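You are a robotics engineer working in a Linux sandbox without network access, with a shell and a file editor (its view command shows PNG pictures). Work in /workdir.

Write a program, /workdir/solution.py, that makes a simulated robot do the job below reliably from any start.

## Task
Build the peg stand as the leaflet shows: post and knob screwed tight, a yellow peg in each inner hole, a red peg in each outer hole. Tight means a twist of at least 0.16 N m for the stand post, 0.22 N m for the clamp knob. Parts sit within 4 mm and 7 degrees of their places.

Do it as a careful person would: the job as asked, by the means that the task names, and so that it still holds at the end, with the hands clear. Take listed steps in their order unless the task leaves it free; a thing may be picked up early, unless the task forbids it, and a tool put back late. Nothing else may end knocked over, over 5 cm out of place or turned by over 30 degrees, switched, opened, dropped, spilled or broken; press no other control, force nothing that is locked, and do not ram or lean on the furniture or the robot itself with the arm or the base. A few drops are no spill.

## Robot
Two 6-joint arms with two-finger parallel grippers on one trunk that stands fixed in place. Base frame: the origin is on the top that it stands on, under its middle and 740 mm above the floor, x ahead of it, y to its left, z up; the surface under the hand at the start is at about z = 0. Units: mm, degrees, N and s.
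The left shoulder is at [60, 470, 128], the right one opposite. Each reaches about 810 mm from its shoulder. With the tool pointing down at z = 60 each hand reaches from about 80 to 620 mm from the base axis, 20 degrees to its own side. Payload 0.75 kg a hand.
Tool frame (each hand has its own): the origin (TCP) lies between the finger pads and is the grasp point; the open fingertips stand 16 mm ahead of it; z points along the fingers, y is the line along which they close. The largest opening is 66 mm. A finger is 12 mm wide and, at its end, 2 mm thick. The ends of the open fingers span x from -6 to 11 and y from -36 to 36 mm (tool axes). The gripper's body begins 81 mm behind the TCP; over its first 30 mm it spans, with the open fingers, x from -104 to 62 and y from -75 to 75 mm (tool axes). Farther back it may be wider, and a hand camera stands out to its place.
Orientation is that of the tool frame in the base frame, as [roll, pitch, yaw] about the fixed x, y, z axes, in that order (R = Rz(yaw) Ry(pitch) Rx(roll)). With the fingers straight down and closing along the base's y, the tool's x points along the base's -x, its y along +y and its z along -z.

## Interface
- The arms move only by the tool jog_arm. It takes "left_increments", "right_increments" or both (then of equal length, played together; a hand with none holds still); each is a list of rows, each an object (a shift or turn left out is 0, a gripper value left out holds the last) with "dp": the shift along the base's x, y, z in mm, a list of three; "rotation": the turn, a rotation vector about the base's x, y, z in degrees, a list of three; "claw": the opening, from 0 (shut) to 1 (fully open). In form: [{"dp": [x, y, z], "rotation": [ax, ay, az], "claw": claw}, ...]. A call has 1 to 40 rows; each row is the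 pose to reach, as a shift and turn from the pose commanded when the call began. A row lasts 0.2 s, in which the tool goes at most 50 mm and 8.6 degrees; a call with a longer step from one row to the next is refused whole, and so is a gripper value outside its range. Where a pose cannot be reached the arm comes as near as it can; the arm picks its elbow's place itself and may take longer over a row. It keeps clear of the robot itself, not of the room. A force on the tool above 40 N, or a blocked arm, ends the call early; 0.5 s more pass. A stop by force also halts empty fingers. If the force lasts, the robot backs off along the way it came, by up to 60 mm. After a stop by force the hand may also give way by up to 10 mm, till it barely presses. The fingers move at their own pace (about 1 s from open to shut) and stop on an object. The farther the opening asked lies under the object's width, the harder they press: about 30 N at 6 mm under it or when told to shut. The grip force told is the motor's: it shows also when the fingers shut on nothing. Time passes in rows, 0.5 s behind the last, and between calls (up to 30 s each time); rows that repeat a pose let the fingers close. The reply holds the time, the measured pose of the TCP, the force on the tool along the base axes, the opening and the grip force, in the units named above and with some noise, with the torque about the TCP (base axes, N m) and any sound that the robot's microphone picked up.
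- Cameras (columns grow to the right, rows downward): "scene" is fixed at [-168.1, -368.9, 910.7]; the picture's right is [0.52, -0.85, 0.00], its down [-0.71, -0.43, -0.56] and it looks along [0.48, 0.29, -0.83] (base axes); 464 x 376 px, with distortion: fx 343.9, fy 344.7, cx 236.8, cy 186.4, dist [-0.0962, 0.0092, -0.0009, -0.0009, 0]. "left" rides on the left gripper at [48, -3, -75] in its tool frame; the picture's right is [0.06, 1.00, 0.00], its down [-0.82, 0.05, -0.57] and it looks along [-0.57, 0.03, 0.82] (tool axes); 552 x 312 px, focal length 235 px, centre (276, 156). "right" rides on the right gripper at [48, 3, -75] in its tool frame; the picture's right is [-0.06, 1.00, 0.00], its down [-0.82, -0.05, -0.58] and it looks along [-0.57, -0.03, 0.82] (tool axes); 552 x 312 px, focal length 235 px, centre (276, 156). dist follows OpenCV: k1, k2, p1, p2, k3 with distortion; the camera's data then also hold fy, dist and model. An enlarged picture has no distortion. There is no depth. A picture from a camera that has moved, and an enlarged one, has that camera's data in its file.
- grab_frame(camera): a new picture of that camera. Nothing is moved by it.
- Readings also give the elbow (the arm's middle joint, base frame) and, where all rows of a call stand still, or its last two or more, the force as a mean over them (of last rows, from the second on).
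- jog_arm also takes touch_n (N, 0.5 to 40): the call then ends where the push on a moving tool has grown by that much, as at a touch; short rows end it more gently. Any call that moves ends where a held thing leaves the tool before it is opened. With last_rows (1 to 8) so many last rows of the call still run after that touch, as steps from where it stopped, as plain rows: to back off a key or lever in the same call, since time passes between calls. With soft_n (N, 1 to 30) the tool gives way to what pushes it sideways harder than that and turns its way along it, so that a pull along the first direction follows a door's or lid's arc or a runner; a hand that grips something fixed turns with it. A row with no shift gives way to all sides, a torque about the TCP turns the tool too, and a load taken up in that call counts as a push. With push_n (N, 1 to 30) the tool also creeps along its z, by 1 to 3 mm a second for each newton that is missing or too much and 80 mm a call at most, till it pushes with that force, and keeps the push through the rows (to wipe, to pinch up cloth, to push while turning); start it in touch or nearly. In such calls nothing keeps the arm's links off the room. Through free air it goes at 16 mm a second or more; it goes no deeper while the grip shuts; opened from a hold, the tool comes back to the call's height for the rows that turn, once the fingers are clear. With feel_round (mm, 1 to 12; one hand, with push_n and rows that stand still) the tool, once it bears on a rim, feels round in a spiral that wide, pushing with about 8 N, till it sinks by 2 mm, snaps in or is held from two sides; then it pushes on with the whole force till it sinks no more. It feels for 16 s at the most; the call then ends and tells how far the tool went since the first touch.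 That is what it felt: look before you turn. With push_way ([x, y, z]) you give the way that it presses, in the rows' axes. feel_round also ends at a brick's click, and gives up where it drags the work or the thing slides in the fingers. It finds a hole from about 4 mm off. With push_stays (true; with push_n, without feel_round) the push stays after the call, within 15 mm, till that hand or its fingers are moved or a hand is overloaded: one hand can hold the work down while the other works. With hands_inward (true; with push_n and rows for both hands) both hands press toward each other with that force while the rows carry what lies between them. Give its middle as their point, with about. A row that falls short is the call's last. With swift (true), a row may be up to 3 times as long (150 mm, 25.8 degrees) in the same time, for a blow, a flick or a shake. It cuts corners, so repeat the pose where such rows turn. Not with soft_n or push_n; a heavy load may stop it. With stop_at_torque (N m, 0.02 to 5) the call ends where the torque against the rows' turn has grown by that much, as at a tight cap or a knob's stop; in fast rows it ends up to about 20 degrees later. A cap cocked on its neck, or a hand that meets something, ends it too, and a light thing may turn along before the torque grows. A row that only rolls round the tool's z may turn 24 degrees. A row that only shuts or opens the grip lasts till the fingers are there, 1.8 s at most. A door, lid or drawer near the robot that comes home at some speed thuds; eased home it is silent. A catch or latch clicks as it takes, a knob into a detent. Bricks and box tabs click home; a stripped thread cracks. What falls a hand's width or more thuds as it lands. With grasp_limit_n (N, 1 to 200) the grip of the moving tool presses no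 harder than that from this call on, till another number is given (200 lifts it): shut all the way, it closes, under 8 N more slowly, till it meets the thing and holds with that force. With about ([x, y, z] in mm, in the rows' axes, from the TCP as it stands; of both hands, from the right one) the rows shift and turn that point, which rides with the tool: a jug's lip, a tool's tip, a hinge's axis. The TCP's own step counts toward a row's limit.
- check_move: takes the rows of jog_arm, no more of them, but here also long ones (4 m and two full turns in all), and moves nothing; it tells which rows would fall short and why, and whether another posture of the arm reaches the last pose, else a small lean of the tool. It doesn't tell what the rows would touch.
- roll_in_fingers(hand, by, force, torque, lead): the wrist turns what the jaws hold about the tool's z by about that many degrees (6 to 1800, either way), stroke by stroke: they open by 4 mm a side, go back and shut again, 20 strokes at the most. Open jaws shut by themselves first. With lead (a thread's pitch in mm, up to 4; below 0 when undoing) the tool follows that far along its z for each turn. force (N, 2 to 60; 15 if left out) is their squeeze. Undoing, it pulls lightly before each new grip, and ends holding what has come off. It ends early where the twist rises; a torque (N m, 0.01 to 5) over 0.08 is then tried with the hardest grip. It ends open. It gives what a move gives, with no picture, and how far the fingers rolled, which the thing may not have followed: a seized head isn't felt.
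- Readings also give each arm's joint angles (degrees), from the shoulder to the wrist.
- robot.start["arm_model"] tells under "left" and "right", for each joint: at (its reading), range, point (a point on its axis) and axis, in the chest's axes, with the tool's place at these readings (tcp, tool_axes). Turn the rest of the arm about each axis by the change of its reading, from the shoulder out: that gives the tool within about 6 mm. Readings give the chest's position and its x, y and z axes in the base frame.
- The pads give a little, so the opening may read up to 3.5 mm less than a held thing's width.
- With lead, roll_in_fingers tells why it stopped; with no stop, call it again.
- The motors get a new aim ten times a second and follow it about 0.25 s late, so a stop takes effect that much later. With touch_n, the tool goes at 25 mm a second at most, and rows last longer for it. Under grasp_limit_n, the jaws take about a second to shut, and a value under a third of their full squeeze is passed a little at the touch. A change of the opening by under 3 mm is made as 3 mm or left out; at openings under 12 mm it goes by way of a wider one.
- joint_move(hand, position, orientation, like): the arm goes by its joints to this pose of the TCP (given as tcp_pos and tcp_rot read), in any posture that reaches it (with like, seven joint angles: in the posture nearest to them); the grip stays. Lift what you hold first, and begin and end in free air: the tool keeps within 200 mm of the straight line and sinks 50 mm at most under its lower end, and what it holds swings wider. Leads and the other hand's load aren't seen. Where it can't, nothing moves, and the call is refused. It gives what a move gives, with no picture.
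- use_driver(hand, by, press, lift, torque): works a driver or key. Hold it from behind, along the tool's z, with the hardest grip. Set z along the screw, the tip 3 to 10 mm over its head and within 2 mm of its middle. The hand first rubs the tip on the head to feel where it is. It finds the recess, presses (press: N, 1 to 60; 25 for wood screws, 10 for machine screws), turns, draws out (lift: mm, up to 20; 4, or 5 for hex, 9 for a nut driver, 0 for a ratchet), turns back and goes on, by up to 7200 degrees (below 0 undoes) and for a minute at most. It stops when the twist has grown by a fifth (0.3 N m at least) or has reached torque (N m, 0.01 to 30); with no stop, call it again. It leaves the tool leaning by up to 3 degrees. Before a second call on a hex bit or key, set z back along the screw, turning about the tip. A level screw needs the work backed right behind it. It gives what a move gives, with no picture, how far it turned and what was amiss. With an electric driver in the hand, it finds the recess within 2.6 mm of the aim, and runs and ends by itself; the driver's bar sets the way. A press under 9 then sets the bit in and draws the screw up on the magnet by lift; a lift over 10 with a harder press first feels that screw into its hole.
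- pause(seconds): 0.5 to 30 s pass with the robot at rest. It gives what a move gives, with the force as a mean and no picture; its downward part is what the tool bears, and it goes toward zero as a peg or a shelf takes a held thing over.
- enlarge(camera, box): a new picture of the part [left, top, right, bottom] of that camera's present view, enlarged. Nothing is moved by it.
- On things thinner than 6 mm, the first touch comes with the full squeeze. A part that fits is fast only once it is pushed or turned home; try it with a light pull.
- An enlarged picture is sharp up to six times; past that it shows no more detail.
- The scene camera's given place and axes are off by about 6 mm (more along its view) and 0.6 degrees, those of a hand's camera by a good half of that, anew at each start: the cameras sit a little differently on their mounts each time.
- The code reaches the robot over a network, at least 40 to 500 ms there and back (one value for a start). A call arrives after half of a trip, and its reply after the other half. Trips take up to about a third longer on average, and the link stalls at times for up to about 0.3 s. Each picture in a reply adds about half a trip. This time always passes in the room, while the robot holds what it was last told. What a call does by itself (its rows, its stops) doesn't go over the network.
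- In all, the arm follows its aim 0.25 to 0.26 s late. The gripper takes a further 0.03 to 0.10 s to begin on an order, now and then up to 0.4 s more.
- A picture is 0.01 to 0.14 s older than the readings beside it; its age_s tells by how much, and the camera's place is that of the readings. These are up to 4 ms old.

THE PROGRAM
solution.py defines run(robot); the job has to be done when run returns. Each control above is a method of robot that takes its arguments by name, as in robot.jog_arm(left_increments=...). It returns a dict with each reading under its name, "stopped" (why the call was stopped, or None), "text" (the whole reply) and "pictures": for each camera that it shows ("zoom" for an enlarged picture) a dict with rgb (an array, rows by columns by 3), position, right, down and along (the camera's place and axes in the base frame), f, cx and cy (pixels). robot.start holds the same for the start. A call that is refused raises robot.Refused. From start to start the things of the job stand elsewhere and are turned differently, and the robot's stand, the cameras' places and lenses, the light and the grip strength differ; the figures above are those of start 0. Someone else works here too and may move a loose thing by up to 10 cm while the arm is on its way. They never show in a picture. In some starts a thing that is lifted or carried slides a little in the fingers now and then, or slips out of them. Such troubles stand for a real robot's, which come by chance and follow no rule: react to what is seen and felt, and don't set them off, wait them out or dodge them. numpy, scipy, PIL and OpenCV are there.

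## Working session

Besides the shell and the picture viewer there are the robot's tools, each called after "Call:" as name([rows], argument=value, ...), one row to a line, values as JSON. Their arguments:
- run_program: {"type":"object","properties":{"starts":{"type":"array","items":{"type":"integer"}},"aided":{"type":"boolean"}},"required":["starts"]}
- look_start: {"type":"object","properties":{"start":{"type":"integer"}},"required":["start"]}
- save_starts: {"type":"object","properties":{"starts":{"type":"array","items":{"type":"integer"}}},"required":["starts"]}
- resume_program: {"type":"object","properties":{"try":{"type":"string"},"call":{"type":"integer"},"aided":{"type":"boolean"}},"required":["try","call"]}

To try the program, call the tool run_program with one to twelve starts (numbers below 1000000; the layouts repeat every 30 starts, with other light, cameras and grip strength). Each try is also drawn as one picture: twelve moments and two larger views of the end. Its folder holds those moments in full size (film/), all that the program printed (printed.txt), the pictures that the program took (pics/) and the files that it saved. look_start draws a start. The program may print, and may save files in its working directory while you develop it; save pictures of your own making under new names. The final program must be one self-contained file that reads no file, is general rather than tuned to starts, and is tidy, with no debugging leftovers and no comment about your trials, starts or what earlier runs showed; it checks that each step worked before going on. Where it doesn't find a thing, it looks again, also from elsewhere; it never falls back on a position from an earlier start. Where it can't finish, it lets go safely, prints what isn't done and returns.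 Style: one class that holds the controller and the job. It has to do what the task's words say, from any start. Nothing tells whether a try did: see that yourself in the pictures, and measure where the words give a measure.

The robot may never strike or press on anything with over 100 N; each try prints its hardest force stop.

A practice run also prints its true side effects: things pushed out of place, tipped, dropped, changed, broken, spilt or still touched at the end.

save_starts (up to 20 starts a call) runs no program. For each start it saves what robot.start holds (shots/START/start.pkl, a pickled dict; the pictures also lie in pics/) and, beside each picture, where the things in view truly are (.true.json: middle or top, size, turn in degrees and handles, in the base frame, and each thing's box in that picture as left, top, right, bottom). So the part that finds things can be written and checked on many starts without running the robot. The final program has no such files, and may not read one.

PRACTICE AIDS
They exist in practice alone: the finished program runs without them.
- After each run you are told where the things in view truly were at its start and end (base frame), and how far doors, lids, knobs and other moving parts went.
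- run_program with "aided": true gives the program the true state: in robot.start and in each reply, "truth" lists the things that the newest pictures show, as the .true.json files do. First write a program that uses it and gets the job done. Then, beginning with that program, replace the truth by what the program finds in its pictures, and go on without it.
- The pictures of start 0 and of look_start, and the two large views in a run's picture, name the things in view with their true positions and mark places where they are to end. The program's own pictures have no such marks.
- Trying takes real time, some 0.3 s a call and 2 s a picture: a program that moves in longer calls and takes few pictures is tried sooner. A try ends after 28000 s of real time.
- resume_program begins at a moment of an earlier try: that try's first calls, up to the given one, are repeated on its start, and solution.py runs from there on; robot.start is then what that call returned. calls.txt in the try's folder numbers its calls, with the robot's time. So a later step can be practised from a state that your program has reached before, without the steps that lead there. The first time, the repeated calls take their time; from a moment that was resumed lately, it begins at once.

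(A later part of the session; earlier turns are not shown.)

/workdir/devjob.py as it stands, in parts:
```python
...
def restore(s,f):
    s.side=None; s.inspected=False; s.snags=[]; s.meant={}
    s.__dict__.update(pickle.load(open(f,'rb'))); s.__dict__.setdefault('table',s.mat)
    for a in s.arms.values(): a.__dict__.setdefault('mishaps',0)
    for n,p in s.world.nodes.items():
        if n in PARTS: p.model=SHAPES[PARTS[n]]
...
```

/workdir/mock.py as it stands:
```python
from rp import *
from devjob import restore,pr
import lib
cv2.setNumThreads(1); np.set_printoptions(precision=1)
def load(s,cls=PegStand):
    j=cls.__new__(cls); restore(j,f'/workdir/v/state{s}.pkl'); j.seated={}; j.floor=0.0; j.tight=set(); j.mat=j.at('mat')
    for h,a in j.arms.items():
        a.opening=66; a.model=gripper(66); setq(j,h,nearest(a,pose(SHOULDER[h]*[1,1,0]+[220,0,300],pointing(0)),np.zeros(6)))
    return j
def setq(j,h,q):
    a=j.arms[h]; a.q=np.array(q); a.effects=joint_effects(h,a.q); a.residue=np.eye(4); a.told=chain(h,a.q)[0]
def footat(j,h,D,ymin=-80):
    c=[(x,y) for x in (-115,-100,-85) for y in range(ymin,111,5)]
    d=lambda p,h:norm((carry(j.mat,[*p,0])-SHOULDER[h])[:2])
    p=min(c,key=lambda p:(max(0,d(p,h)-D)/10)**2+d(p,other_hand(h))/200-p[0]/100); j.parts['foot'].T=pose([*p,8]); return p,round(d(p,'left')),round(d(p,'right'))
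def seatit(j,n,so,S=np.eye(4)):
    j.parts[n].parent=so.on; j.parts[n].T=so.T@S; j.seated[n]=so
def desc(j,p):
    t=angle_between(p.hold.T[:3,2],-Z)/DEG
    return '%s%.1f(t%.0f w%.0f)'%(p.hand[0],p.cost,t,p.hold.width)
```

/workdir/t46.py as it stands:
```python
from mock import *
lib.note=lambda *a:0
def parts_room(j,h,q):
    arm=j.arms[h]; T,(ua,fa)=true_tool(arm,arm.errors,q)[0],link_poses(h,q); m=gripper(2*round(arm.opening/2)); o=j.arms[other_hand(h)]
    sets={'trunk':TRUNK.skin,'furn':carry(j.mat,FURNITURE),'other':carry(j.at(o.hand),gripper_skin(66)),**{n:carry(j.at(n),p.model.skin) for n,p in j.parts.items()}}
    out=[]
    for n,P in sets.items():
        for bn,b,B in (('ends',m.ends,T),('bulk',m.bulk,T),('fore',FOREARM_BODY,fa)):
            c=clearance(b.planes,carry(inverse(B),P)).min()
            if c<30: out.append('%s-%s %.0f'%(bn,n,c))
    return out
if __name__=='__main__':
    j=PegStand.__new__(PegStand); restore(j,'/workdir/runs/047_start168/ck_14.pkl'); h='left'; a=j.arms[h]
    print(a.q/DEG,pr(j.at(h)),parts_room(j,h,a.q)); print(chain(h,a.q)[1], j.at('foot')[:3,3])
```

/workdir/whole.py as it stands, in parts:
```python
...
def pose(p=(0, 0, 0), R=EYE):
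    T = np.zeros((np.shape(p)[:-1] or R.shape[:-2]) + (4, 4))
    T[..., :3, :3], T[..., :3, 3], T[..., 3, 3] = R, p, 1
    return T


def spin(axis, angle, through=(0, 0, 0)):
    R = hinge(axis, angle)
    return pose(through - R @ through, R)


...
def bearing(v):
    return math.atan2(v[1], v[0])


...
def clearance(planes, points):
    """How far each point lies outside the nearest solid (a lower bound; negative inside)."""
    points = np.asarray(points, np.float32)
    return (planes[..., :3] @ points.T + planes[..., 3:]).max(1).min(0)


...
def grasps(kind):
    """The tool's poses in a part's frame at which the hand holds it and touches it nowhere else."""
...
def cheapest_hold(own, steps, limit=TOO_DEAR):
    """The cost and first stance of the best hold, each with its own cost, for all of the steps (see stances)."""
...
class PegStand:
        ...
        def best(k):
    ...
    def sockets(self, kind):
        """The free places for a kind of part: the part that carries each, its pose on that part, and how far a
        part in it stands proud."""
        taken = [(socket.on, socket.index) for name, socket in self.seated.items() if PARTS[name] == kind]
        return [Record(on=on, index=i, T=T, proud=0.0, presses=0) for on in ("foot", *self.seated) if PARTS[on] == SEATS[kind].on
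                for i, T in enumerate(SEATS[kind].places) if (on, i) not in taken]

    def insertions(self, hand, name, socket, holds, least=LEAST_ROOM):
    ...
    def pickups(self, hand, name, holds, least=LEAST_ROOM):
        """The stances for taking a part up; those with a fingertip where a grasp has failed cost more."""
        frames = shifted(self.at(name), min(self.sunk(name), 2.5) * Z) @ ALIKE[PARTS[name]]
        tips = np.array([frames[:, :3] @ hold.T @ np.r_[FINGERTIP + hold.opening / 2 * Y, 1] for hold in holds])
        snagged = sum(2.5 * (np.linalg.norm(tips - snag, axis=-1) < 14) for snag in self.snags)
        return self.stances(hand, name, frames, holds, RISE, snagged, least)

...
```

View /workdir/v/m.png

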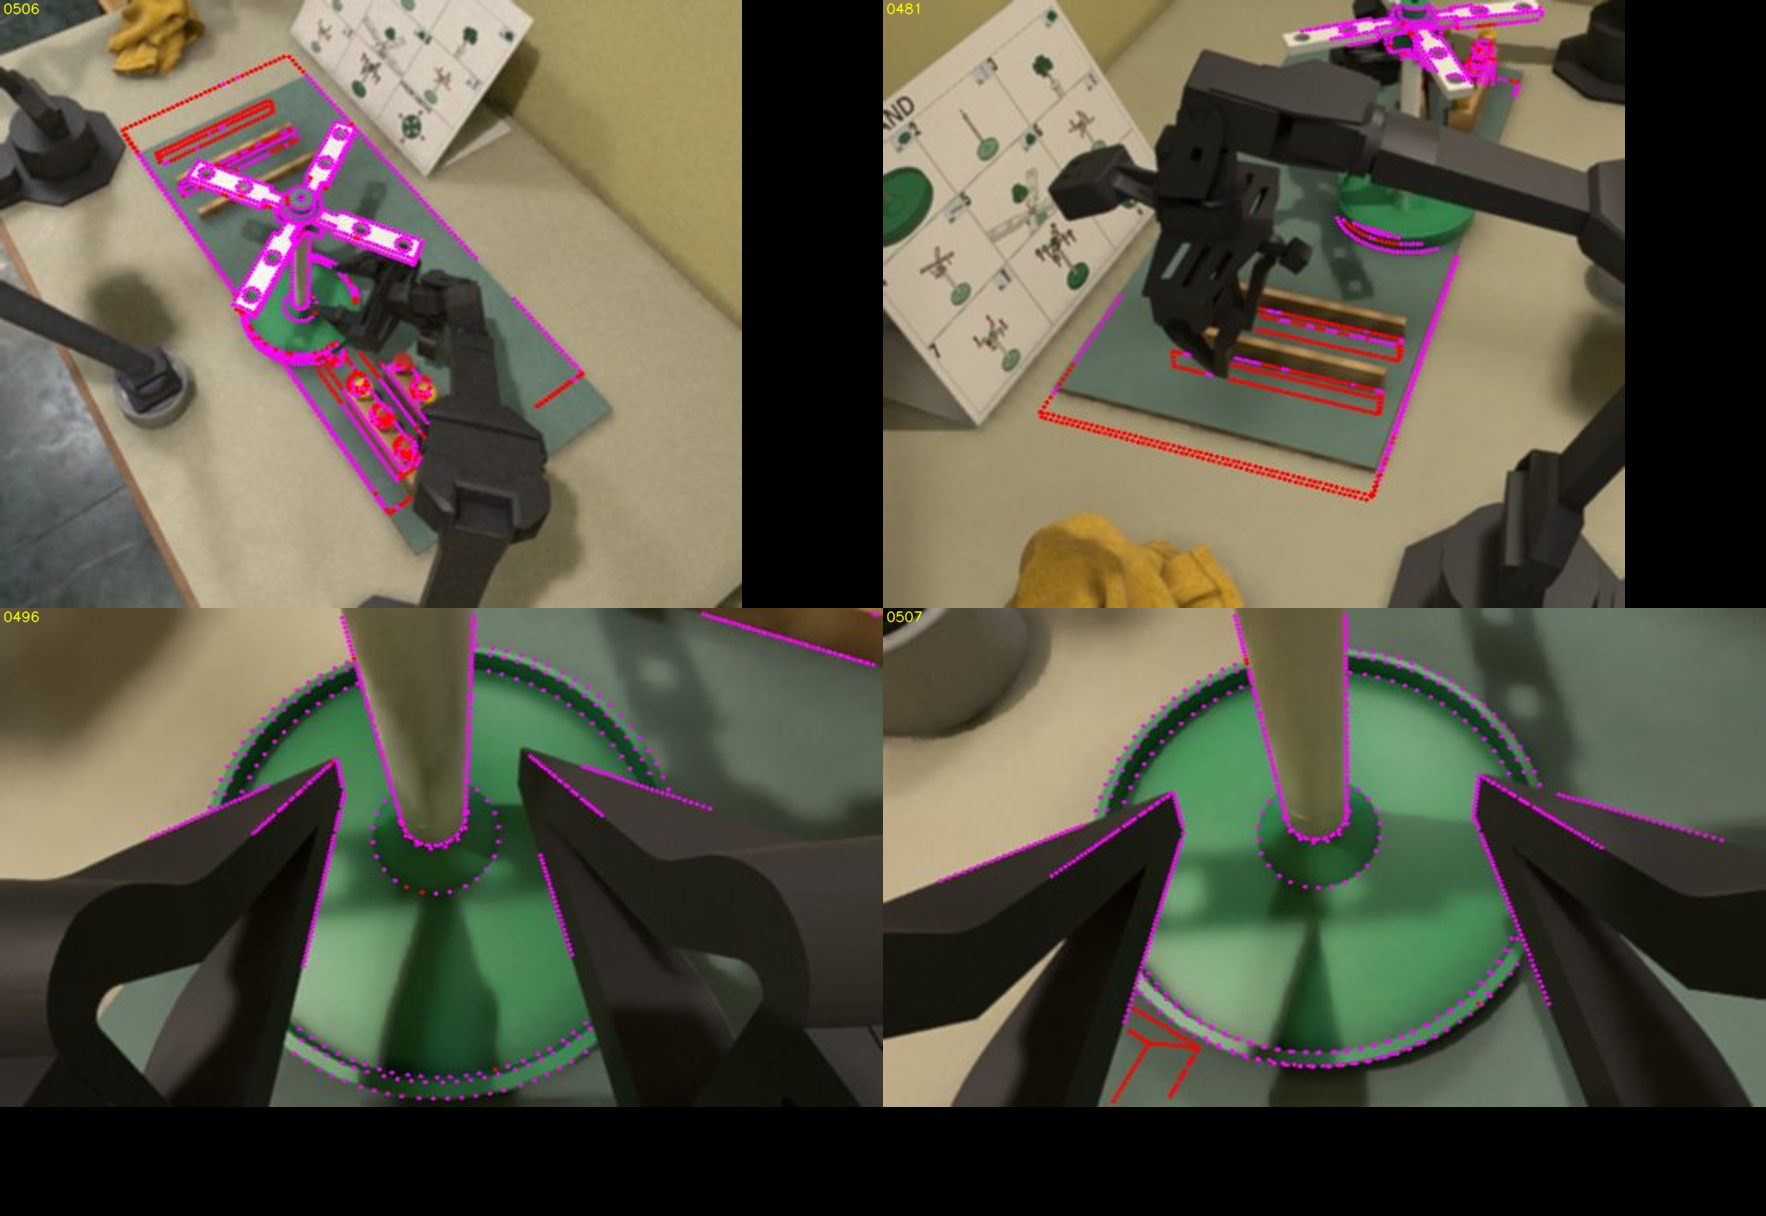

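```bash
cd /workdir; sed -n 53,177p src/f_find.py; cat > t51.py <<'E'
from t46 import *
j=PegStand.__new__(PegStand); restore(j,'/workdir/runs/048_start185/ck_18.pkl')
print(j.seated.keys(), j.at('foot')[:3,3], j.mat[:3,3])
F0=j.at('foot').copy(); G=grasps('red'); own=np.array([h.cost+h.lever+(h.tilt>61*DEG)*99 for h in G])
for x,y in ((218,-22),(228,-22),(238,-22),(250,-22),(238,0),(250,10),(265,28)):
  for yaw in (0,15,30,45,60,75):
    j.parts['foot'].T=inverse(j.mat)@pose([x,y,F0[2,3]],F0[:3,:3])@spin(Z,(yaw-6)*DEG)
    out=[]
    for so in j.sockets('red'):
        p=(j.at(so.on)@so.T)[:3,3]
        c=[cheapest_hold(own,[j.insertions(h,'red 3',so,G)])[0] for h in ('right',)]
        out.append((round(bearing(p-j.at('foot')[:3,3])/DEG)%360,'(%d,%d) tr%d %.1f'%(p[0],p[1],clearance(TRUNK.planes,p[None])[0],*c)))
    print(x,y,yaw,' | '.join(o for _,o in sorted(out)))
E
export OMP_NUM_THREADS=1; time python t51.py
```

```text
def colour_maps(view):
    """How strongly (0 to 1) each pixel has each of the parts' colours, and which pixels show the table's top."""
    free = np.ones(view.rgb.shape[:2], np.float32)
    for model, place in [(LEAFLET, pose()), *(screen[1:] for screen in view.robot)]:
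        for solid in model.solids:
            seen = carry(inverse(view.pose) @ place, solid)
            if (seen[:, 2] > 20).sum() > 2:
                fill_outline(free, project(view, np.maximum(seen, [-np.inf, -np.inf, 5])), 0.0)
    free = cv2.erode(free, np.ones((7, 7)), borderValue=0)
    logs = np.log(view.rgb + 12)
    on_mat = grid_on(view, inverse(view.pose) @ pose(MAT_TOP * Z), MAT_SIZE, 10.0)
    on_mat = sample(logs, on_mat)[sample(free, on_mat) > 0.9]
    plain = np.median(on_mat, 0) if len(on_mat) > 100 else np.median(logs[free > 0], 0) - [0.6, 0.35, 0.25]
    r, g, b = np.moveaxis(logs - plain, -1, 0)
    maps = (b + 0.4) / 1.4, (g - np.maximum(r, b) - 0.06) / 0.2, (r - g - 0.75) / 0.35, (g + r / 2 - b - 0.6) / 0.7
    view.colours, view.free = dict(zip(COLOURS, np.float32(maps).clip(0, 1))), free


def mosaic(views, colour, level, known):
    """A colour's contrast as seen from above on a level, with the known parts left out."""
    total, weight = 0, 1e-4
    x, y = np.meshgrid(*(np.arange(-h, h + 0.1, STEP, np.float32) for h in FIELD), indexing="ij")
    for view in views:
        pixels = grid_on(view, inverse(view.pose) @ pose(level * Z), FIELD, STEP)
        ex, ey, ez = view.pose[:3, 3] - level * Z
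        free = view.free.copy()
        for model, T in known:
            for solid in model.solids:
                fill_outline(free, project(view, carry(inverse(view.pose) @ T, solid)), 0.0)
        share = sample(cv2.erode(free, np.ones((5, 5))), pixels) * (ez ** 2 / (ez ** 2 + (x - ex) ** 2 + (y - ey) ** 2)) ** 3
        total, weight = total + share * sample(view.colours[colour], pixels), weight + share
    valid = np.float32(weight > 2e-3)
    return local_contrast(np.float32(total / weight), valid, 25) * (1.6 if colour == "white" else 1.0)


@functools.lru_cache(maxsize=None)
def templates(kind, rest):
    """For one way of lying: the part's turns, and for each what its outline from above adds and takes."""
    R, _, period = RESTS[kind][rest]
    wide = body([solid for solid in SHAPES[kind].solids if np.ptp(solid, axis=0)[:2].max() > 8])
    size, found = 2 * int(np.linalg.norm((wide.corners - wide.middle) @ R[:2].T, axis=1).max() / STEP) + 9, []
    for yaw in np.arange(0, period, min(15, 450 / wide.radius)) * DEG:
        T = pose(R=hinge(Z, yaw) @ R) @ pose(-wide.middle)
        inside = np.zeros((size, size), np.float32)
        for solid in wide.solids:
            fill_outline(inside, carry(T, solid)[:, 1::-1] / STEP + size // 2)
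        inside = cv2.erode(inside, np.ones((2, 2)))
        band = cv2.dilate(inside, np.ones((7, 7))) - cv2.dilate(inside, np.ones((3, 3)))
        found.append((T, inside / inside.sum() - band / band.sum()))
    return found


def height_under(points, supports):
    """The height of the highest of the supports, or else of the table, under each point."""
    eye, heights = np.r_[points.mean(0)[:2], 2e4], np.zeros(len(points))
    for model, T in supports:
        share = ray_entry(model.planes, carry(inverse(T), eye), carry(inverse(T), points * [1, 1, 0]))
        heights = np.maximum(heights, eye[2] * (1 - share))
    return heights


def lay_down(model, T, known):
    """The pose in which a part comes to rest when it is let down from T."""
    middle, points = carry(T, model.middle), carry(T, model.skin)
    supports = [(m, pose()) for m in (MAT, *RAILS)] + [other for other in known if 0 < height_under(middle[None], [other]) < 60]
    slopes = np.c_[np.ones(len(points)), points[:, :2] - middle[:2]]
    rise, dx, dy = linprog([1, 0, 0], -slopes, points[:, 2] - height_under(points, supports),
                           bounds=[(None, None), *[(-0.25, 0.25)] * 2]).x
    return pose(middle + rise * Z, turn([dy, -dx, 0])) @ pose(-middle) @ T


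def test_pose(views, kind, T, sd, known):
    """Fits a part to the pictures from a guess of its pose, and marks the fit from 0 to 1."""
    model, world, sights = SHAPES[kind], Record(nodes={}, cov=np.zeros((0, 0))), []
    part = put(world, "part", None, T, np.zeros(6), model)
    loosen(world, "part", sd)
    for i, stored in enumerate(views):
        view = Record(**{**vars(stored), "camera": i, "screens": stored.robot + [(None, *other) for other in known]})
        put(world, i, None, view.pose, spread(1.0, 0.05))
        sight = sighting(view, "part", model)
        find_edges(world, sight, None, {})
        if sight.edges is not None and sight.edges.share > 0.25:
            sights.append(sight)
    sights = sorted(sights, key=lambda s: -len(s.edges.points) * s.edges.share)[:5]
    delta, cov, surprise = fit(world, sights, least=0.3)
    absorb(world, delta, cov)
    fitting, count, coloured, outer = 0.0, 15, 0, 8
    for edges, view in [(s.edges, s.view) for s in sights if s.edges is not None]:
        aside = edges.normals * (1.5 + 1.5 * edges.scale[:, None])
        inside, outside = (sample(view.colours[COLOUR[kind]], (edges.pixels + s * aside)[:, None]) for s in (-1, 1))
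        fitting, count = fitting + edges.trust.sum(), count + len(edges.trust)
        coloured, outer = coloured + ((inside - outside)[edges.outer] > 0.08).sum(), outer + edges.outer.sum()
    return Record(mark=min(fitting / count - surprise / 1000, coloured / outer + 0.1), T=part.T, cov=world.cov[part.at, part.at])


def find_part(views, kind, known, least):
    """The best fit (in the mat's frame) of one more part of a kind beside the known ones, or None."""
    model, guesses = SHAPES[kind], []
    alike = [other for other in known if (other[0].tint == model.tint).all()]
    known = known + [(m, pose()) for m in (*RAILS, *RACKS, LEAFLET)]
    maps = {level: mosaic(views, COLOUR[kind], level, alike) for _, level, _ in RESTS[kind]}
    for rest, (_, level, _) in enumerate(RESTS[kind]):
        for T, template in templates(kind, rest):
            score = cv2.filter2D(maps[level], -1, template, borderType=cv2.BORDER_CONSTANT)
            for _ in range(3):
                cell = np.unravel_index(score.argmax(), score.shape)
                place = np.r_[np.array(cell) * STEP - FIELD, 0]
                guesses.append(Record(score=score[cell], rest=rest, T=shifted(T, place), place=place, upright=level > 50))
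                cv2.circle(score, (int(cell[1]), int(cell[0])), 8, -1.0, -1)
    guesses = sorted((g for g in guesses if g.score > 0.12 and clearance(CLOTH.planes, [g.place + 20 * Z]) > 0), key=lambda g: -g.score)
    for _ in range(6):
        if not guesses:
            break
        first, tried, fits = guesses[0], [], []
        for g in [g for g in guesses if norm(g.place - first.place) < 25 and g.score > 0.9 * first.score - 0.12]:
            if all(g.rest != other.rest or gap_between(g.T, other.T)[1] > 100 * DEG for other in tried):
                tried.append(g)
                T = shifted(g.T, (MAT_TOP - carry(g.T, model.corners)[:, 2].min()) * Z) if g.upright else lay_down(model, g.T, known)
                fits.append(test_pose(views, kind, T, spread((5, 5, 1), 0.7) if g.upright else spread((4, 4, 5), (5, 5, 4)), known))
        best = max(fits, key=lambda found: found.mark)
        if best.mark > least:
            return best
        guesses = [g for g in guesses if norm(g.place - first.place) >= 25]
    return None
dict_keys(['post', 'hub', 'arm 2', 'arm 3', 'arm 1', 'arm 4', 'knob', 'yellow 2', 'yellow 3', 'yellow 1', 'yellow 4']) [221.4 -20.1   8. ] [318.2  24.7   0. ]
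218 -22 0 (215,103) tr213 1.0 | (90,-23) tr73 0.5 | (217,-148) tr231 0.1 | (343,-25) tr316 0.5
218 -22 15 (339,7) tr308 0.5 | (183,98) tr181 1.0 | (95,-56) tr86 0.4 | (249,-144) tr257 0.1
218 -22 30 (328,37) tr304 0.6 | (153,85) tr149 1.0 | (108,-87) tr111 0.1 | (280,-132) tr283 0.1
218 -22 45 (309,64) tr293 0.7 | (127,64) tr119 0.9 | (128,-113) tr144 0.1 | (307,-112) tr303 0.2
218 -22 60 (283,84) tr274 0.9 | (108,38) tr93 0.6 | (155,-133) tr177 0.1 | (327,-86) tr316 0.5
218 -22 75 (253,98) tr248 1.3 | (96,7) tr74 0.4 | (186,-145) tr208 0.1 | (340,-55) tr321 0.4
228 -22 0 (225,103) tr223 1.1 | (100,-23) tr82 0.5 | (227,-148) tr238 0.1 | (353,-25) tr325 0.5
228 -22 15 (349,7) tr317 0.5 | (193,98) tr190 1.0 | (105,-56) tr95 0.4 | (259,-144) tr267 0.1
228 -22 30 (338,37) tr314 0.6 | (163,85) tr158 1.0 | (118,-87) tr118 0.1 | (290,-132) tr293 0.1
228 -22 45 (319,64) tr302 0.7 | (137,64) tr128 1.0 | (138,-113) tr151 0.1 | (317,-112) tr313 0.2
228 -22 60 (293,84) tr283 1.1 | (118,38) tr103 0.6 | (165,-133) tr184 0.1 | (337,-86) tr326 0.5
228 -22 75 (263,98) tr258 1.3 | (106,7) tr84 0.4 | (196,-145) tr215 0.1 | (350,-55) tr330 0.4
238 -22 0 (235,103) tr232 1.1 | (110,-23) tr92 0.5 | (237,-148) tr246 0.1 | (363,-25) tr335 0.5
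238 -22 15 (359,7) tr327 0.5 | (203,98) tr200 1.0 | (115,-56) tr105 0.1 | (269,-144) tr276 0.1
238 -22 30 (348,37) tr324 0.6 | (173,85) tr168 1.0 | (128,-87) tr125 0.1 | (300,-132) tr302 0.1
238 -22 45 (329,64) tr312 0.7 | (147,64) tr138 0.8 | (148,-113) tr158 0.1 | (327,-112) tr323 0.2
238 -22 60 (303,84) tr293 1.6 | (128,38) tr113 0.7 | (175,-133) tr191 0.1 | (347,-86) tr335 0.4
238 -22 75 (273,98) tr268 1.4 | (116,7) tr93 0.4 | (206,-145) tr222 0.1 | (360,-55) tr340 0.4
250 -22 0 (247,103) tr244 1.1 | (122,-23) tr103 0.5 | (249,-148) tr257 0.1 | (375,-25) tr346 0.5
250 -22 15 (371,7) tr338 0.5 | (215,98) tr211 1.0 | (127,-56) tr116 0.1 | (281,-144) tr288 0.1
250 -22 30 (360,37) tr335 0.7 | (185,85) tr179 0.6 | (140,-87) tr137 0.1 | (312,-132) tr314 0.1
250 -22 45 (341,64) tr323 0.8 | (159,64) tr149 0.6 | (160,-113) tr167 0.1 | (339,-112) tr334 0.4
250 -22 60 (315,84) tr304 1.8 | (140,38) tr124 0.4 | (187,-133) tr200 0.1 | (359,-86) tr347 0.5
250 -22 75 (285,98) tr279 1.5 | (128,7) tr105 0.5 | (218,-145) tr230 0.1 | (372,-55) tr351 0.4
238 0 0 (235,125) tr238 2.1 | (110,-1) tr86 0.4 | (237,-126) tr240 0.4 | (363,-3) tr329 0.5
238 0 15 (359,29) tr333 0.5 | (203,120) tr206 1.1 | (115,-34) tr99 0.5 | (269,-122) tr270 0.1
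238 0 30 (348,59) tr329 0.7 | (173,107) tr173 1.0 | (128,-65) tr120 0.1 | (300,-110) tr297 0.1
238 0 45 (329,86) tr318 1.9 | (147,86) tr144 1.0 | (148,-91) tr146 0.1 | (327,-90) tr317 0.4
238 0 60 (303,106) tr299 2.2 | (128,60) tr118 0.6 | (175,-111) tr177 0.1 | (347,-64) tr330 0.4
238 0 75 (273,120) tr273 3.3 | (116,29) tr99 0.4 | (206,-123) tr210 0.1 | (360,-33) tr334 0.4
250 10 0 (247,135) tr252 2.1 | (122,8) tr100 0.5 | (249,-116) tr249 0.1 | (375,6) tr342 0.5
250 10 15 (371,39) tr347 0.7 | (215,130) tr220 1.6 | (127,-24) tr108 0.5 | (281,-112) tr279 0.1
250 10 30 (360,69) tr343 1.2 | (185,117) tr187 1.1 | (140,-55) tr129 0.1 | (312,-100) tr306 0.1
250 10 45 (341,96) tr332 2.1 | (159,96) tr158 0.9 | (160,-81) tr155 0.1 | (339,-80) tr326 0.4
250 10 60 (315,116) tr313 2.4 | (140,70) tr132 0.8 | (187,-101) tr186 0.0 | (359,-54) tr339 0.4
250 10 75 (285,130) tr287 3.7 | (128,39) tr113 0.5 | (218,-113) tr219 0.1 | (372,-23) tr343 0.4
265 28 0 (262,153) tr271 2.5 | (137,26) tr119 0.4 | (264,-98) tr259 0.1 | (390,24) tr361 0.5
265 28 15 (386,57) tr366 0.7 | (230,148) tr240 2.1 | (142,-6) tr118 0.4 | (296,-94) tr289 0.1
265 28 30 (375,87) tr362 2.1 | (200,135) tr210 2.1 | (155,-37) tr138 0.1 | (327,-82) tr315 0.4
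265 28 45 (356,114) tr351 2.4 | (174,114) tr177 0.6 | (175,-63) tr165 0.1 | (354,-62) tr336 0.4
265 28 60 (330,134) tr332 14.0 | (155,88) tr151 1.0 | (202,-83) tr196 0.0 | (374,-36) tr348 0.4
265 28 75 (300,148) tr306 14.0 | (143,57) tr132 0.6 | (233,-95) tr229 0.0 | (387,-5) tr353 0.4
real	0m12.264s
user	0m11.714s
sys	0m0.394s
```

```bash
cd /workdir; cat src/f_grasp.py; cat > t52.py <<'E'
from t46 import *
for ck in (12,18,19):
  j=PegStand.__new__(PegStand); restore(j,'/workdir/runs/048_start185/ck_%d.pkl'%ck)
  G=grasps('red'); own=np.array([h.cost+h.lever for h in G]); print(ck)
  for n in PARTS:
    if PARTS[n]=='red' and n not in j.seated:
        P=j.pickups('right',n,G)
        ok=collections.Counter(round(G[k].tilt/DEG) for k in range(len(G)) if P.best(k))
        print(' ',n,j.at(n)[:2,3],['%.1f'%cheapest_hold(own,[P,j.insertions('right',n,so,G)])[0] for so in j.sockets('red')],dict(ok))
  print([ (j.at(so.on)@so.T)[:2,3] for so in j.sockets('red')])
E
export OMP_NUM_THREADS=1; time python t52.py
```

```text
# ---------------------------------------------------------------- grasps and seats

ROUND = spin(Z, np.arange(0, 360, 15) * DEG)
PEGS = ("yellow", "red")
ALIKE = {**dict.fromkeys(SHAPES, ROUND), **dict.fromkeys(PEGS, ROUND[::12]), "hub": ROUND[::6], "arm": ROUND[:1]}  # turns that change nothing
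LOOKALIKES = {"arm": spin(X, np.array([math.pi]), -6 * Z),
              **dict.fromkeys(PEGS, np.concatenate([ROUND[2:12:2], pose(np.outer([5, 10, 16, 23, 30, 38, 46], Z))]))}
# Where the pads may close: the point between them, the line along which they close, the width there, a cost for
# putting the part in when it is held there, and the least and greatest angle of the fingers from straight down.
PEG_HOLDS = [((0, 0, z), T[:3, 1], 25, *rest) for T in ROUND[:12] for z, *rest in ((74, 0, 0, 60), (68, 1, 70, 110))]
HOLDS = {"post": [((0, 0, z), Y, 22, abs(z - 105) / 60, 0, 180) for z in (75, 105, 135)],
         "hub": [((0, 0, 13), Y, 58, 0, 0, 180), ((-21, 0, 13), Y, 17, 0.8, -170, 180)],
         "knob": [((0, 0, 19), Y, 31.8, 0, 0, 70), ((0, 0, 14), Y, 31.8, 1, 80, 120), ((0, 0, 2), Y, 48.4, 3, 0, 180)],
         "arm": [((x, 0, -6), *rest, -170, 180) for x, *rest in ((45, Y, 27, 0), (89, Y, 27, 2.5), (43, Z, 11.3, 0.5), (89, Z, 11.3, 2.5))],
         **dict.fromkeys(PEGS, PEG_HOLDS)}
GOOD_ENOUGH, TOO_DEAR = 5.5, 14.0  # costs of a move: up to which it is made with one grasp, and at all
BACK, RISE = 55.0, 60.0  # how far the hand stands off before it grasps, and how far it lifts


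def seat(on, places, depth, play, pivot, rest=0.0, gap=0.0, tip=(0, 0, 0), aim=0.7, keyed=False, snug=0.0):
    """How a part fits on another. Its tip, aimed that closely, sinks by depth, the last of it snugly; it is let go
    from a gap and rests that much above its place until it is screwed down; it has some play about a pivot; and
    unless it is keyed, it may be turned any way about its axis."""
    return Record(on=on, places=places, depth=depth, play=spread(*play), pivot=np.array(pivot, float), rest=rest,
                  gap=gap, tip=np.array(tip, float), aim=aim, keyed=keyed, snug=snug)


SEATS = {"post": seat("foot", [pose(26.3 * Z)], 8.7, (0.3, (0.8, 0.8, 0)), 5 * Z, rest=5.0),
         "hub": seat("post", [pose(200 * Z)], 46.0, ((0.8, 0.8, 0.3), (0.7, 0.7, 4)), 0 * Z, gap=4.0),
         "arm": seat("hub", [Q @ pose([12.15, 0, 34]) for Q in QUARTERS], 18.0, ((0.4, 0.4, 0.8), (1.2, 2.5, 1.2)),
                     (6.5, 0, -20), tip=(6.5, 0, -29.6), keyed=True),
         "knob": seat("post", [pose(234 * Z)], 4.3, (0.7, (2, 2, 0)), 0 * Z, rest=7.7),
         **{colour: seat("arm", [pose([x, 0, -61.7]) @ QUARTERS[1]], 61.4, (0.5, (1.5, 1.5, 4)), 61 * Z, aim=1.0, keyed=True, snug=14.0)
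            for colour, x in zip(PEGS, (63, 115))}}
# What is screwed: the twist it needs (N m), the height of the TCP on it, its width there, its pitch, the most strokes.
SCREWS = {"post": Record(twist=0.16, height=208.0, width=32.0, pitch=1.25, strokes=11),
          "knob": Record(twist=0.22, height=24.5, width=31.8, pitch=1.0, strokes=17)}


@functools.lru_cache(maxsize=None)
def grasps(kind):
    """The tool's poses in a part's frame at which the hand holds it and touches it nowhere else."""
    found, points = [], SHAPES[kind].skin
    for (centre, across, width, lever, least, most), side, depth in itertools.product(HOLDS[kind], (1, -1), (7, 11, 13.5)):
        hand = gripper(width + 3.6)
        for angle in np.arange(least, most + 1, 10) * DEG:
            way = hinge(across, -angle) @ (Y if across[2] else -Z)
            T = pose(centre, np.c_[np.cross(side * across, way), side * across, way]) @ pose([-1.5, 0, -depth])
            inside = carry(inverse(T), points)
            if clearance(hand.ends.planes, inside).min() > 1.3 and clearance(hand.bulk.planes, inside).min() > 5:
                found.append(Record(T=T, width=width, opening=float(np.clip(width + 16, 36, 66)), lever=lever,
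                                    cost=((depth - 7) / 5) ** 2, tilt=abs(angle), askew=np.eye(4)))
    return found


@functools.lru_cache(maxsize=None)
def loose_grasps(kind):
    """The grasps, and more with the hand leaning sideways, so that the part turns as the fingers close."""
    leans = [spin(X, angle * DEG, 7 * Z) for angle in (-14, 14)]
    return grasps(kind) + [Record(**{**vars(hold), "T": hold.T @ S, "askew": S, "cost": hold.cost + 4})
                           for hold in grasps(kind) for S in leans]


@functools.lru_cache(maxsize=None)
def lying(kind):
    """The poses over the mat's middle in which a part can be put down."""
    model, found = SHAPES[kind], []
    for R, level, period in RESTS[kind] + [(LYING, 0, 360)] * (kind == "hub"):
        if level < 50 and not (kind == "arm" and 0.3 < abs(R[2, 1]) < 0.9):
            T = lay_down(model, pose(R=R) @ pose(-model.middle), [])
            found += list(spin(Z, np.arange(0, period, 30) * DEG) @ T)
    return np.array(found)


def dangling(model, T):
    """The poses, just above the mat's middle, from which a part that is at T in a tool's frame has least far to fall."""
    found = []
    for tool in pose(R=pointing(0, *np.mgrid[5:66:20, 0:360:30].reshape(2, -1) * DEG)):
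        lowest = min(carry(tool @ T, model.corners)[:, 2].min() - 3, carry(tool, HAND_EXTREMES[:, :3])[:, 2].min() - 8)
        found.append(shifted(tool @ T, np.r_[-carry(tool @ T, model.middle)[:2], MAT_TOP - lowest]))
    found.sort(key=lambda frame: carry(frame, model.middle)[2])
    return np.concatenate([ROUND[::2] @ frame for frame in found[:5]])


def room_between(first, second, least):
    """The clearance between two hands that hold one part, also while either comes or goes; any value under least will do."""
    room, points = np.inf, gripper_skin(second.opening)
    for backs in ((0, 0), (18, 0), (0, 18), (36, 0), (0, 36), (BACK, 0), (0, BACK)):
        T = pose(backs[0] * Z) @ inverse(first.T) @ second.T @ pose(-backs[1] * Z)
        if room > least:
            room = min(room, clearance(gripper(first.opening).body.planes, carry(T, points)).min())
    return room


def cheapest_hold(own, steps, limit=TOO_DEAR):
    """The cost and first stance of the best hold, each with its own cost, for all of the steps (see stances)."""
    bound, found = own + sum(step.bound for step in steps), None
    for (k,) in cheapest(bound, 200):
        if bound[k] > limit - 0.3:
            break
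        if all(step.best(k) for step in steps) and own[k] + sum(step.best(k).cost for step in steps) < limit:
            limit, found = own[k] + sum(step.best(k).cost for step in steps), steps[0].best(k)
    return limit, found
12
  red 1 [ 246.8 -159.8] ['0.7', '0.6', '0.9', '14.0'] {50: 30, 60: 14, 40: 21, 70: 3, 80: 3}
  red 2 [ 240.7 -261.5] ['0.6', '0.2', '0.9', '14.0'] {0: 72, 10: 69, 20: 60, 30: 56, 40: 59, 50: 51, 60: 23, 70: 6, 80: 3}
  red 3 [ 179.9 -205.2] ['0.6', '0.2', '1.0', '14.0'] {10: 30, 20: 33, 30: 42, 40: 37, 50: 19, 60: 18, 70: 17, 80: 9, 90: 9, 0: 12}
  red 4 [ 175.4 -256.1] ['0.6', '0.4', '0.8', '14.0'] {0: 60, 10: 54, 20: 33, 30: 30, 40: 36, 50: 27, 60: 19, 70: 18, 80: 9, 90: 9}
[array([346.3,  -2. ]), array([ 235.4, -143.5]), array([ 93.9, -32.5]), array([204.9, 109. ])]
18
  red 1 [ 248.3 -160.8] ['0.7', '0.4', '0.9', '14.0'] {50: 38, 60: 30, 40: 21, 70: 6, 80: 6}
  red 2 [ 241.8 -259.9] ['0.6', '0.2', '0.8', '14.0'] {0: 72, 10: 65, 20: 60, 30: 54, 40: 54, 50: 54, 60: 48, 70: 21, 80: 15, 90: 1}
  red 3 [ 180.2 -205.4] ['0.6', '0.2', '1.0', '14.0'] {10: 27, 20: 30, 30: 41, 40: 42, 50: 28, 60: 18, 70: 17, 80: 9, 90: 9, 0: 12}
  red 4 [ 175.4 -255.4] ['0.5', '0.3', '0.9', '14.0'] {0: 60, 10: 47, 20: 30, 30: 30, 40: 36, 50: 28, 60: 26, 70: 18, 80: 9, 90: 9}
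[array([346.4, -10.4]), array([ 233.7, -146.3]), array([ 94.6, -34.9]), array([205.8, 104.4])]
19
  red 2 [ 241.8 -259.9] ['0.6', '0.6', '14.0'] {0: 72, 10: 63, 20: 60, 30: 54, 40: 54, 50: 54, 60: 48, 70: 21, 80: 15, 90: 1}
  red 3 [ 180.2 -205.4] ['0.6', '1.0', '14.0'] {10: 27, 20: 30, 30: 41, 40: 42, 50: 28, 60: 18, 70: 17, 80: 9, 90: 9, 0: 12}
  red 4 [ 175.4 -255.5] ['0.5', '0.9', '14.0'] {0: 60, 10: 48, 20: 30, 30: 30, 40: 36, 50: 28, 60: 26, 70: 18, 80: 9, 90: 9}
[array([347.3,  -7.6]), array([ 94.2, -32.7]), array([208.2, 106.4])]
real	0m22.450s
user	0m22.017s
sys	0m0.198s
```

```bash
cd /workdir; cat > t52.py <<'E'
from t46 import *
j=PegStand.__new__(PegStand); restore(j,'/workdir/runs/048_start185/ck_19.pkl')
G=grasps('red'); own=np.array([h.cost+h.lever for h in G]); print(len(G))
so=j.sockets('red')[-1]
for h in HANDS:
  I=j.insertions(h,'red 3',so,G); t=time.process_time()
  ok=[k for k in range(len(G)) if I.best(k)]; print(h,'finite',np.isfinite(I.bound).sum(),'ok',len(ok),time.process_time()-t)
  P={n:j.pickups(h,n,G) for n in ('red 2','red 3','red 4')}
  rank=np.argsort(np.argsort(own+I.bound+P['red 2'].bound))
  for k in sorted(ok,key=lambda k:I.best(k).cost+own[k])[:25]:
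    print(k,'tilt %d'%(G[k].tilt/DEG),'az %d'%(bearing(G[k].T[:3,2])/DEG),'x up %.1f'%G[k].T[2,0],'own %.1f ins %.1f'%(own[k],I.best(k).cost),'rank',rank[k],[('%.1f'%p.bound[k],p.best(k) and round(p.best(k).cost,1)) for p in P.values()])
E
export OMP_NUM_THREADS=1; time python t52.py
```

```text
864
left finite 716 ok 440 0.975490311
509 tilt 50 az 105 x up -0.8 own 0.0 ins 0.0 rank 520 [('inf', None), ('0.2', None), ('0.5', None)]
508 tilt 40 az 105 x up -0.6 own 0.0 ins 0.0 rank 519 [('inf', None), ('0.0', None), ('inf', None)]
457 tilt 40 az 90 x up 0.6 own 0.0 ins 0.1 rank 470 [('inf', None), ('0.0', None), ('inf', None)]
436 tilt 40 az 90 x up -0.6 own 0.0 ins 0.1 rank 440 [('inf', None), ('0.0', None), ('inf', None)]
507 tilt 29 az 105 x up -0.5 own 0.0 ins 0.1 rank 518 [('inf', None), ('inf', None), ('inf', None)]
437 tilt 50 az 90 x up -0.8 own 0.0 ins 0.1 rank 441 [('inf', None), ('0.0', None), ('inf', None)]
458 tilt 50 az 90 x up 0.8 own 0.0 ins 0.1 rank 471 [('inf', None), ('0.1', None), ('inf', None)]
435 tilt 29 az 90 x up -0.5 own 0.0 ins 0.1 rank 439 [('inf', None), ('inf', None), ('inf', None)]
456 tilt 29 az 90 x up 0.5 own 0.0 ins 0.1 rank 469 [('inf', None), ('inf', None), ('inf', None)]
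384 tilt 29 az 75 x up 0.5 own 0.0 ins 0.1 rank 421 [('inf', None), ('inf', None), ('inf', None)]
364 tilt 40 az 75 x up -0.6 own 0.0 ins 0.1 rank 386 [('inf', None), ('inf', None), ('inf', None)]
385 tilt 40 az 75 x up 0.6 own 0.0 ins 0.1 rank 422 [('inf', None), ('inf', None), ('inf', None)]
363 tilt 29 az 75 x up -0.5 own 0.0 ins 0.1 rank 385 [('inf', None), ('inf', None), ('inf', None)]
506 tilt 20 az 105 x up -0.3 own 0.0 ins 0.1 rank 517 [('inf', None), ('inf', None), ('inf', None)]
434 tilt 20 az 90 x up -0.3 own 0.0 ins 0.1 rank 438 [('inf', None), ('inf', None), ('inf', None)]
438 tilt 59 az 90 x up -0.9 own 0.0 ins 0.1 rank 3 [('1.0', None), ('1.2', None), ('0.6', None)]
459 tilt 59 az 90 x up 0.9 own 0.0 ins 0.1 rank 2 [('0.7', None), ('1.2', None), ('0.7', None)]
510 tilt 59 az 105 x up -0.9 own 0.0 ins 0.1 rank 521 [('inf', None), ('inf', None), ('inf', None)]
383 tilt 20 az 75 x up 0.3 own 0.0 ins 0.1 rank 373 [('inf', None), ('inf', None), ('inf', None)]
365 tilt 50 az 75 x up -0.8 own 0.0 ins 0.1 rank 387 [('inf', None), ('0.1', None), ('inf', None)]
386 tilt 50 az 75 x up 0.8 own 0.0 ins 0.1 rank 423 [('inf', None), ('0.1', None), ('inf', None)]
362 tilt 20 az 75 x up -0.3 own 0.0 ins 0.2 rank 384 [('inf', None), ('inf', None), ('inf', None)]
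455 tilt 20 az 90 x up 0.3 own 0.0 ins 0.2 rank 482 [('inf', None), ('inf', None), ('inf', None)]
505 tilt 10 az 105 x up -0.2 own 0.0 ins 0.2 rank 516 [('inf', None), ('inf', None), ('inf', None)]
433 tilt 10 az 90 x up -0.2 own 0.0 ins 0.2 rank 437 [('inf', None), ('inf', None), ('inf', None)]
right finite 315 ok 7 0.45148335799999995
300 tilt 50 az 59 x up -0.8 own 0.6 ins 0.1 rank 108 [('4.8', None), ('6.1', None), ('inf', None)]
293 tilt 50 az 59 x up -0.8 own 0.0 ins 1.0 rank 112 [('6.7', None), ('7.7', None), ('inf', None)]
228 tilt 50 az 45 x up -0.8 own 0.6 ins 0.7 rank 103 [('3.7', None), ('0.4', None), ('0.4', None)]
221 tilt 50 az 45 x up -0.8 own 0.0 ins 1.6 rank 106 [('5.0', None), ('0.5', None), ('0.5', None)]
307 tilt 50 az 59 x up -0.8 own 1.7 ins 0.1 rank 109 [('3.9', None), ('5.2', None), ('1.3', None)]
235 tilt 50 az 45 x up -0.8 own 1.7 ins 0.2 rank 105 [('3.1', None), ('0.4', None), ('0.4', None)]
308 tilt 59 az 59 x up -0.9 own 1.7 ins 1.5 rank 122 [('9.5', None), ('5.1', None), ('inf', None)]
real	0m2.628s
user	0m2.479s
sys	0m0.087s
```

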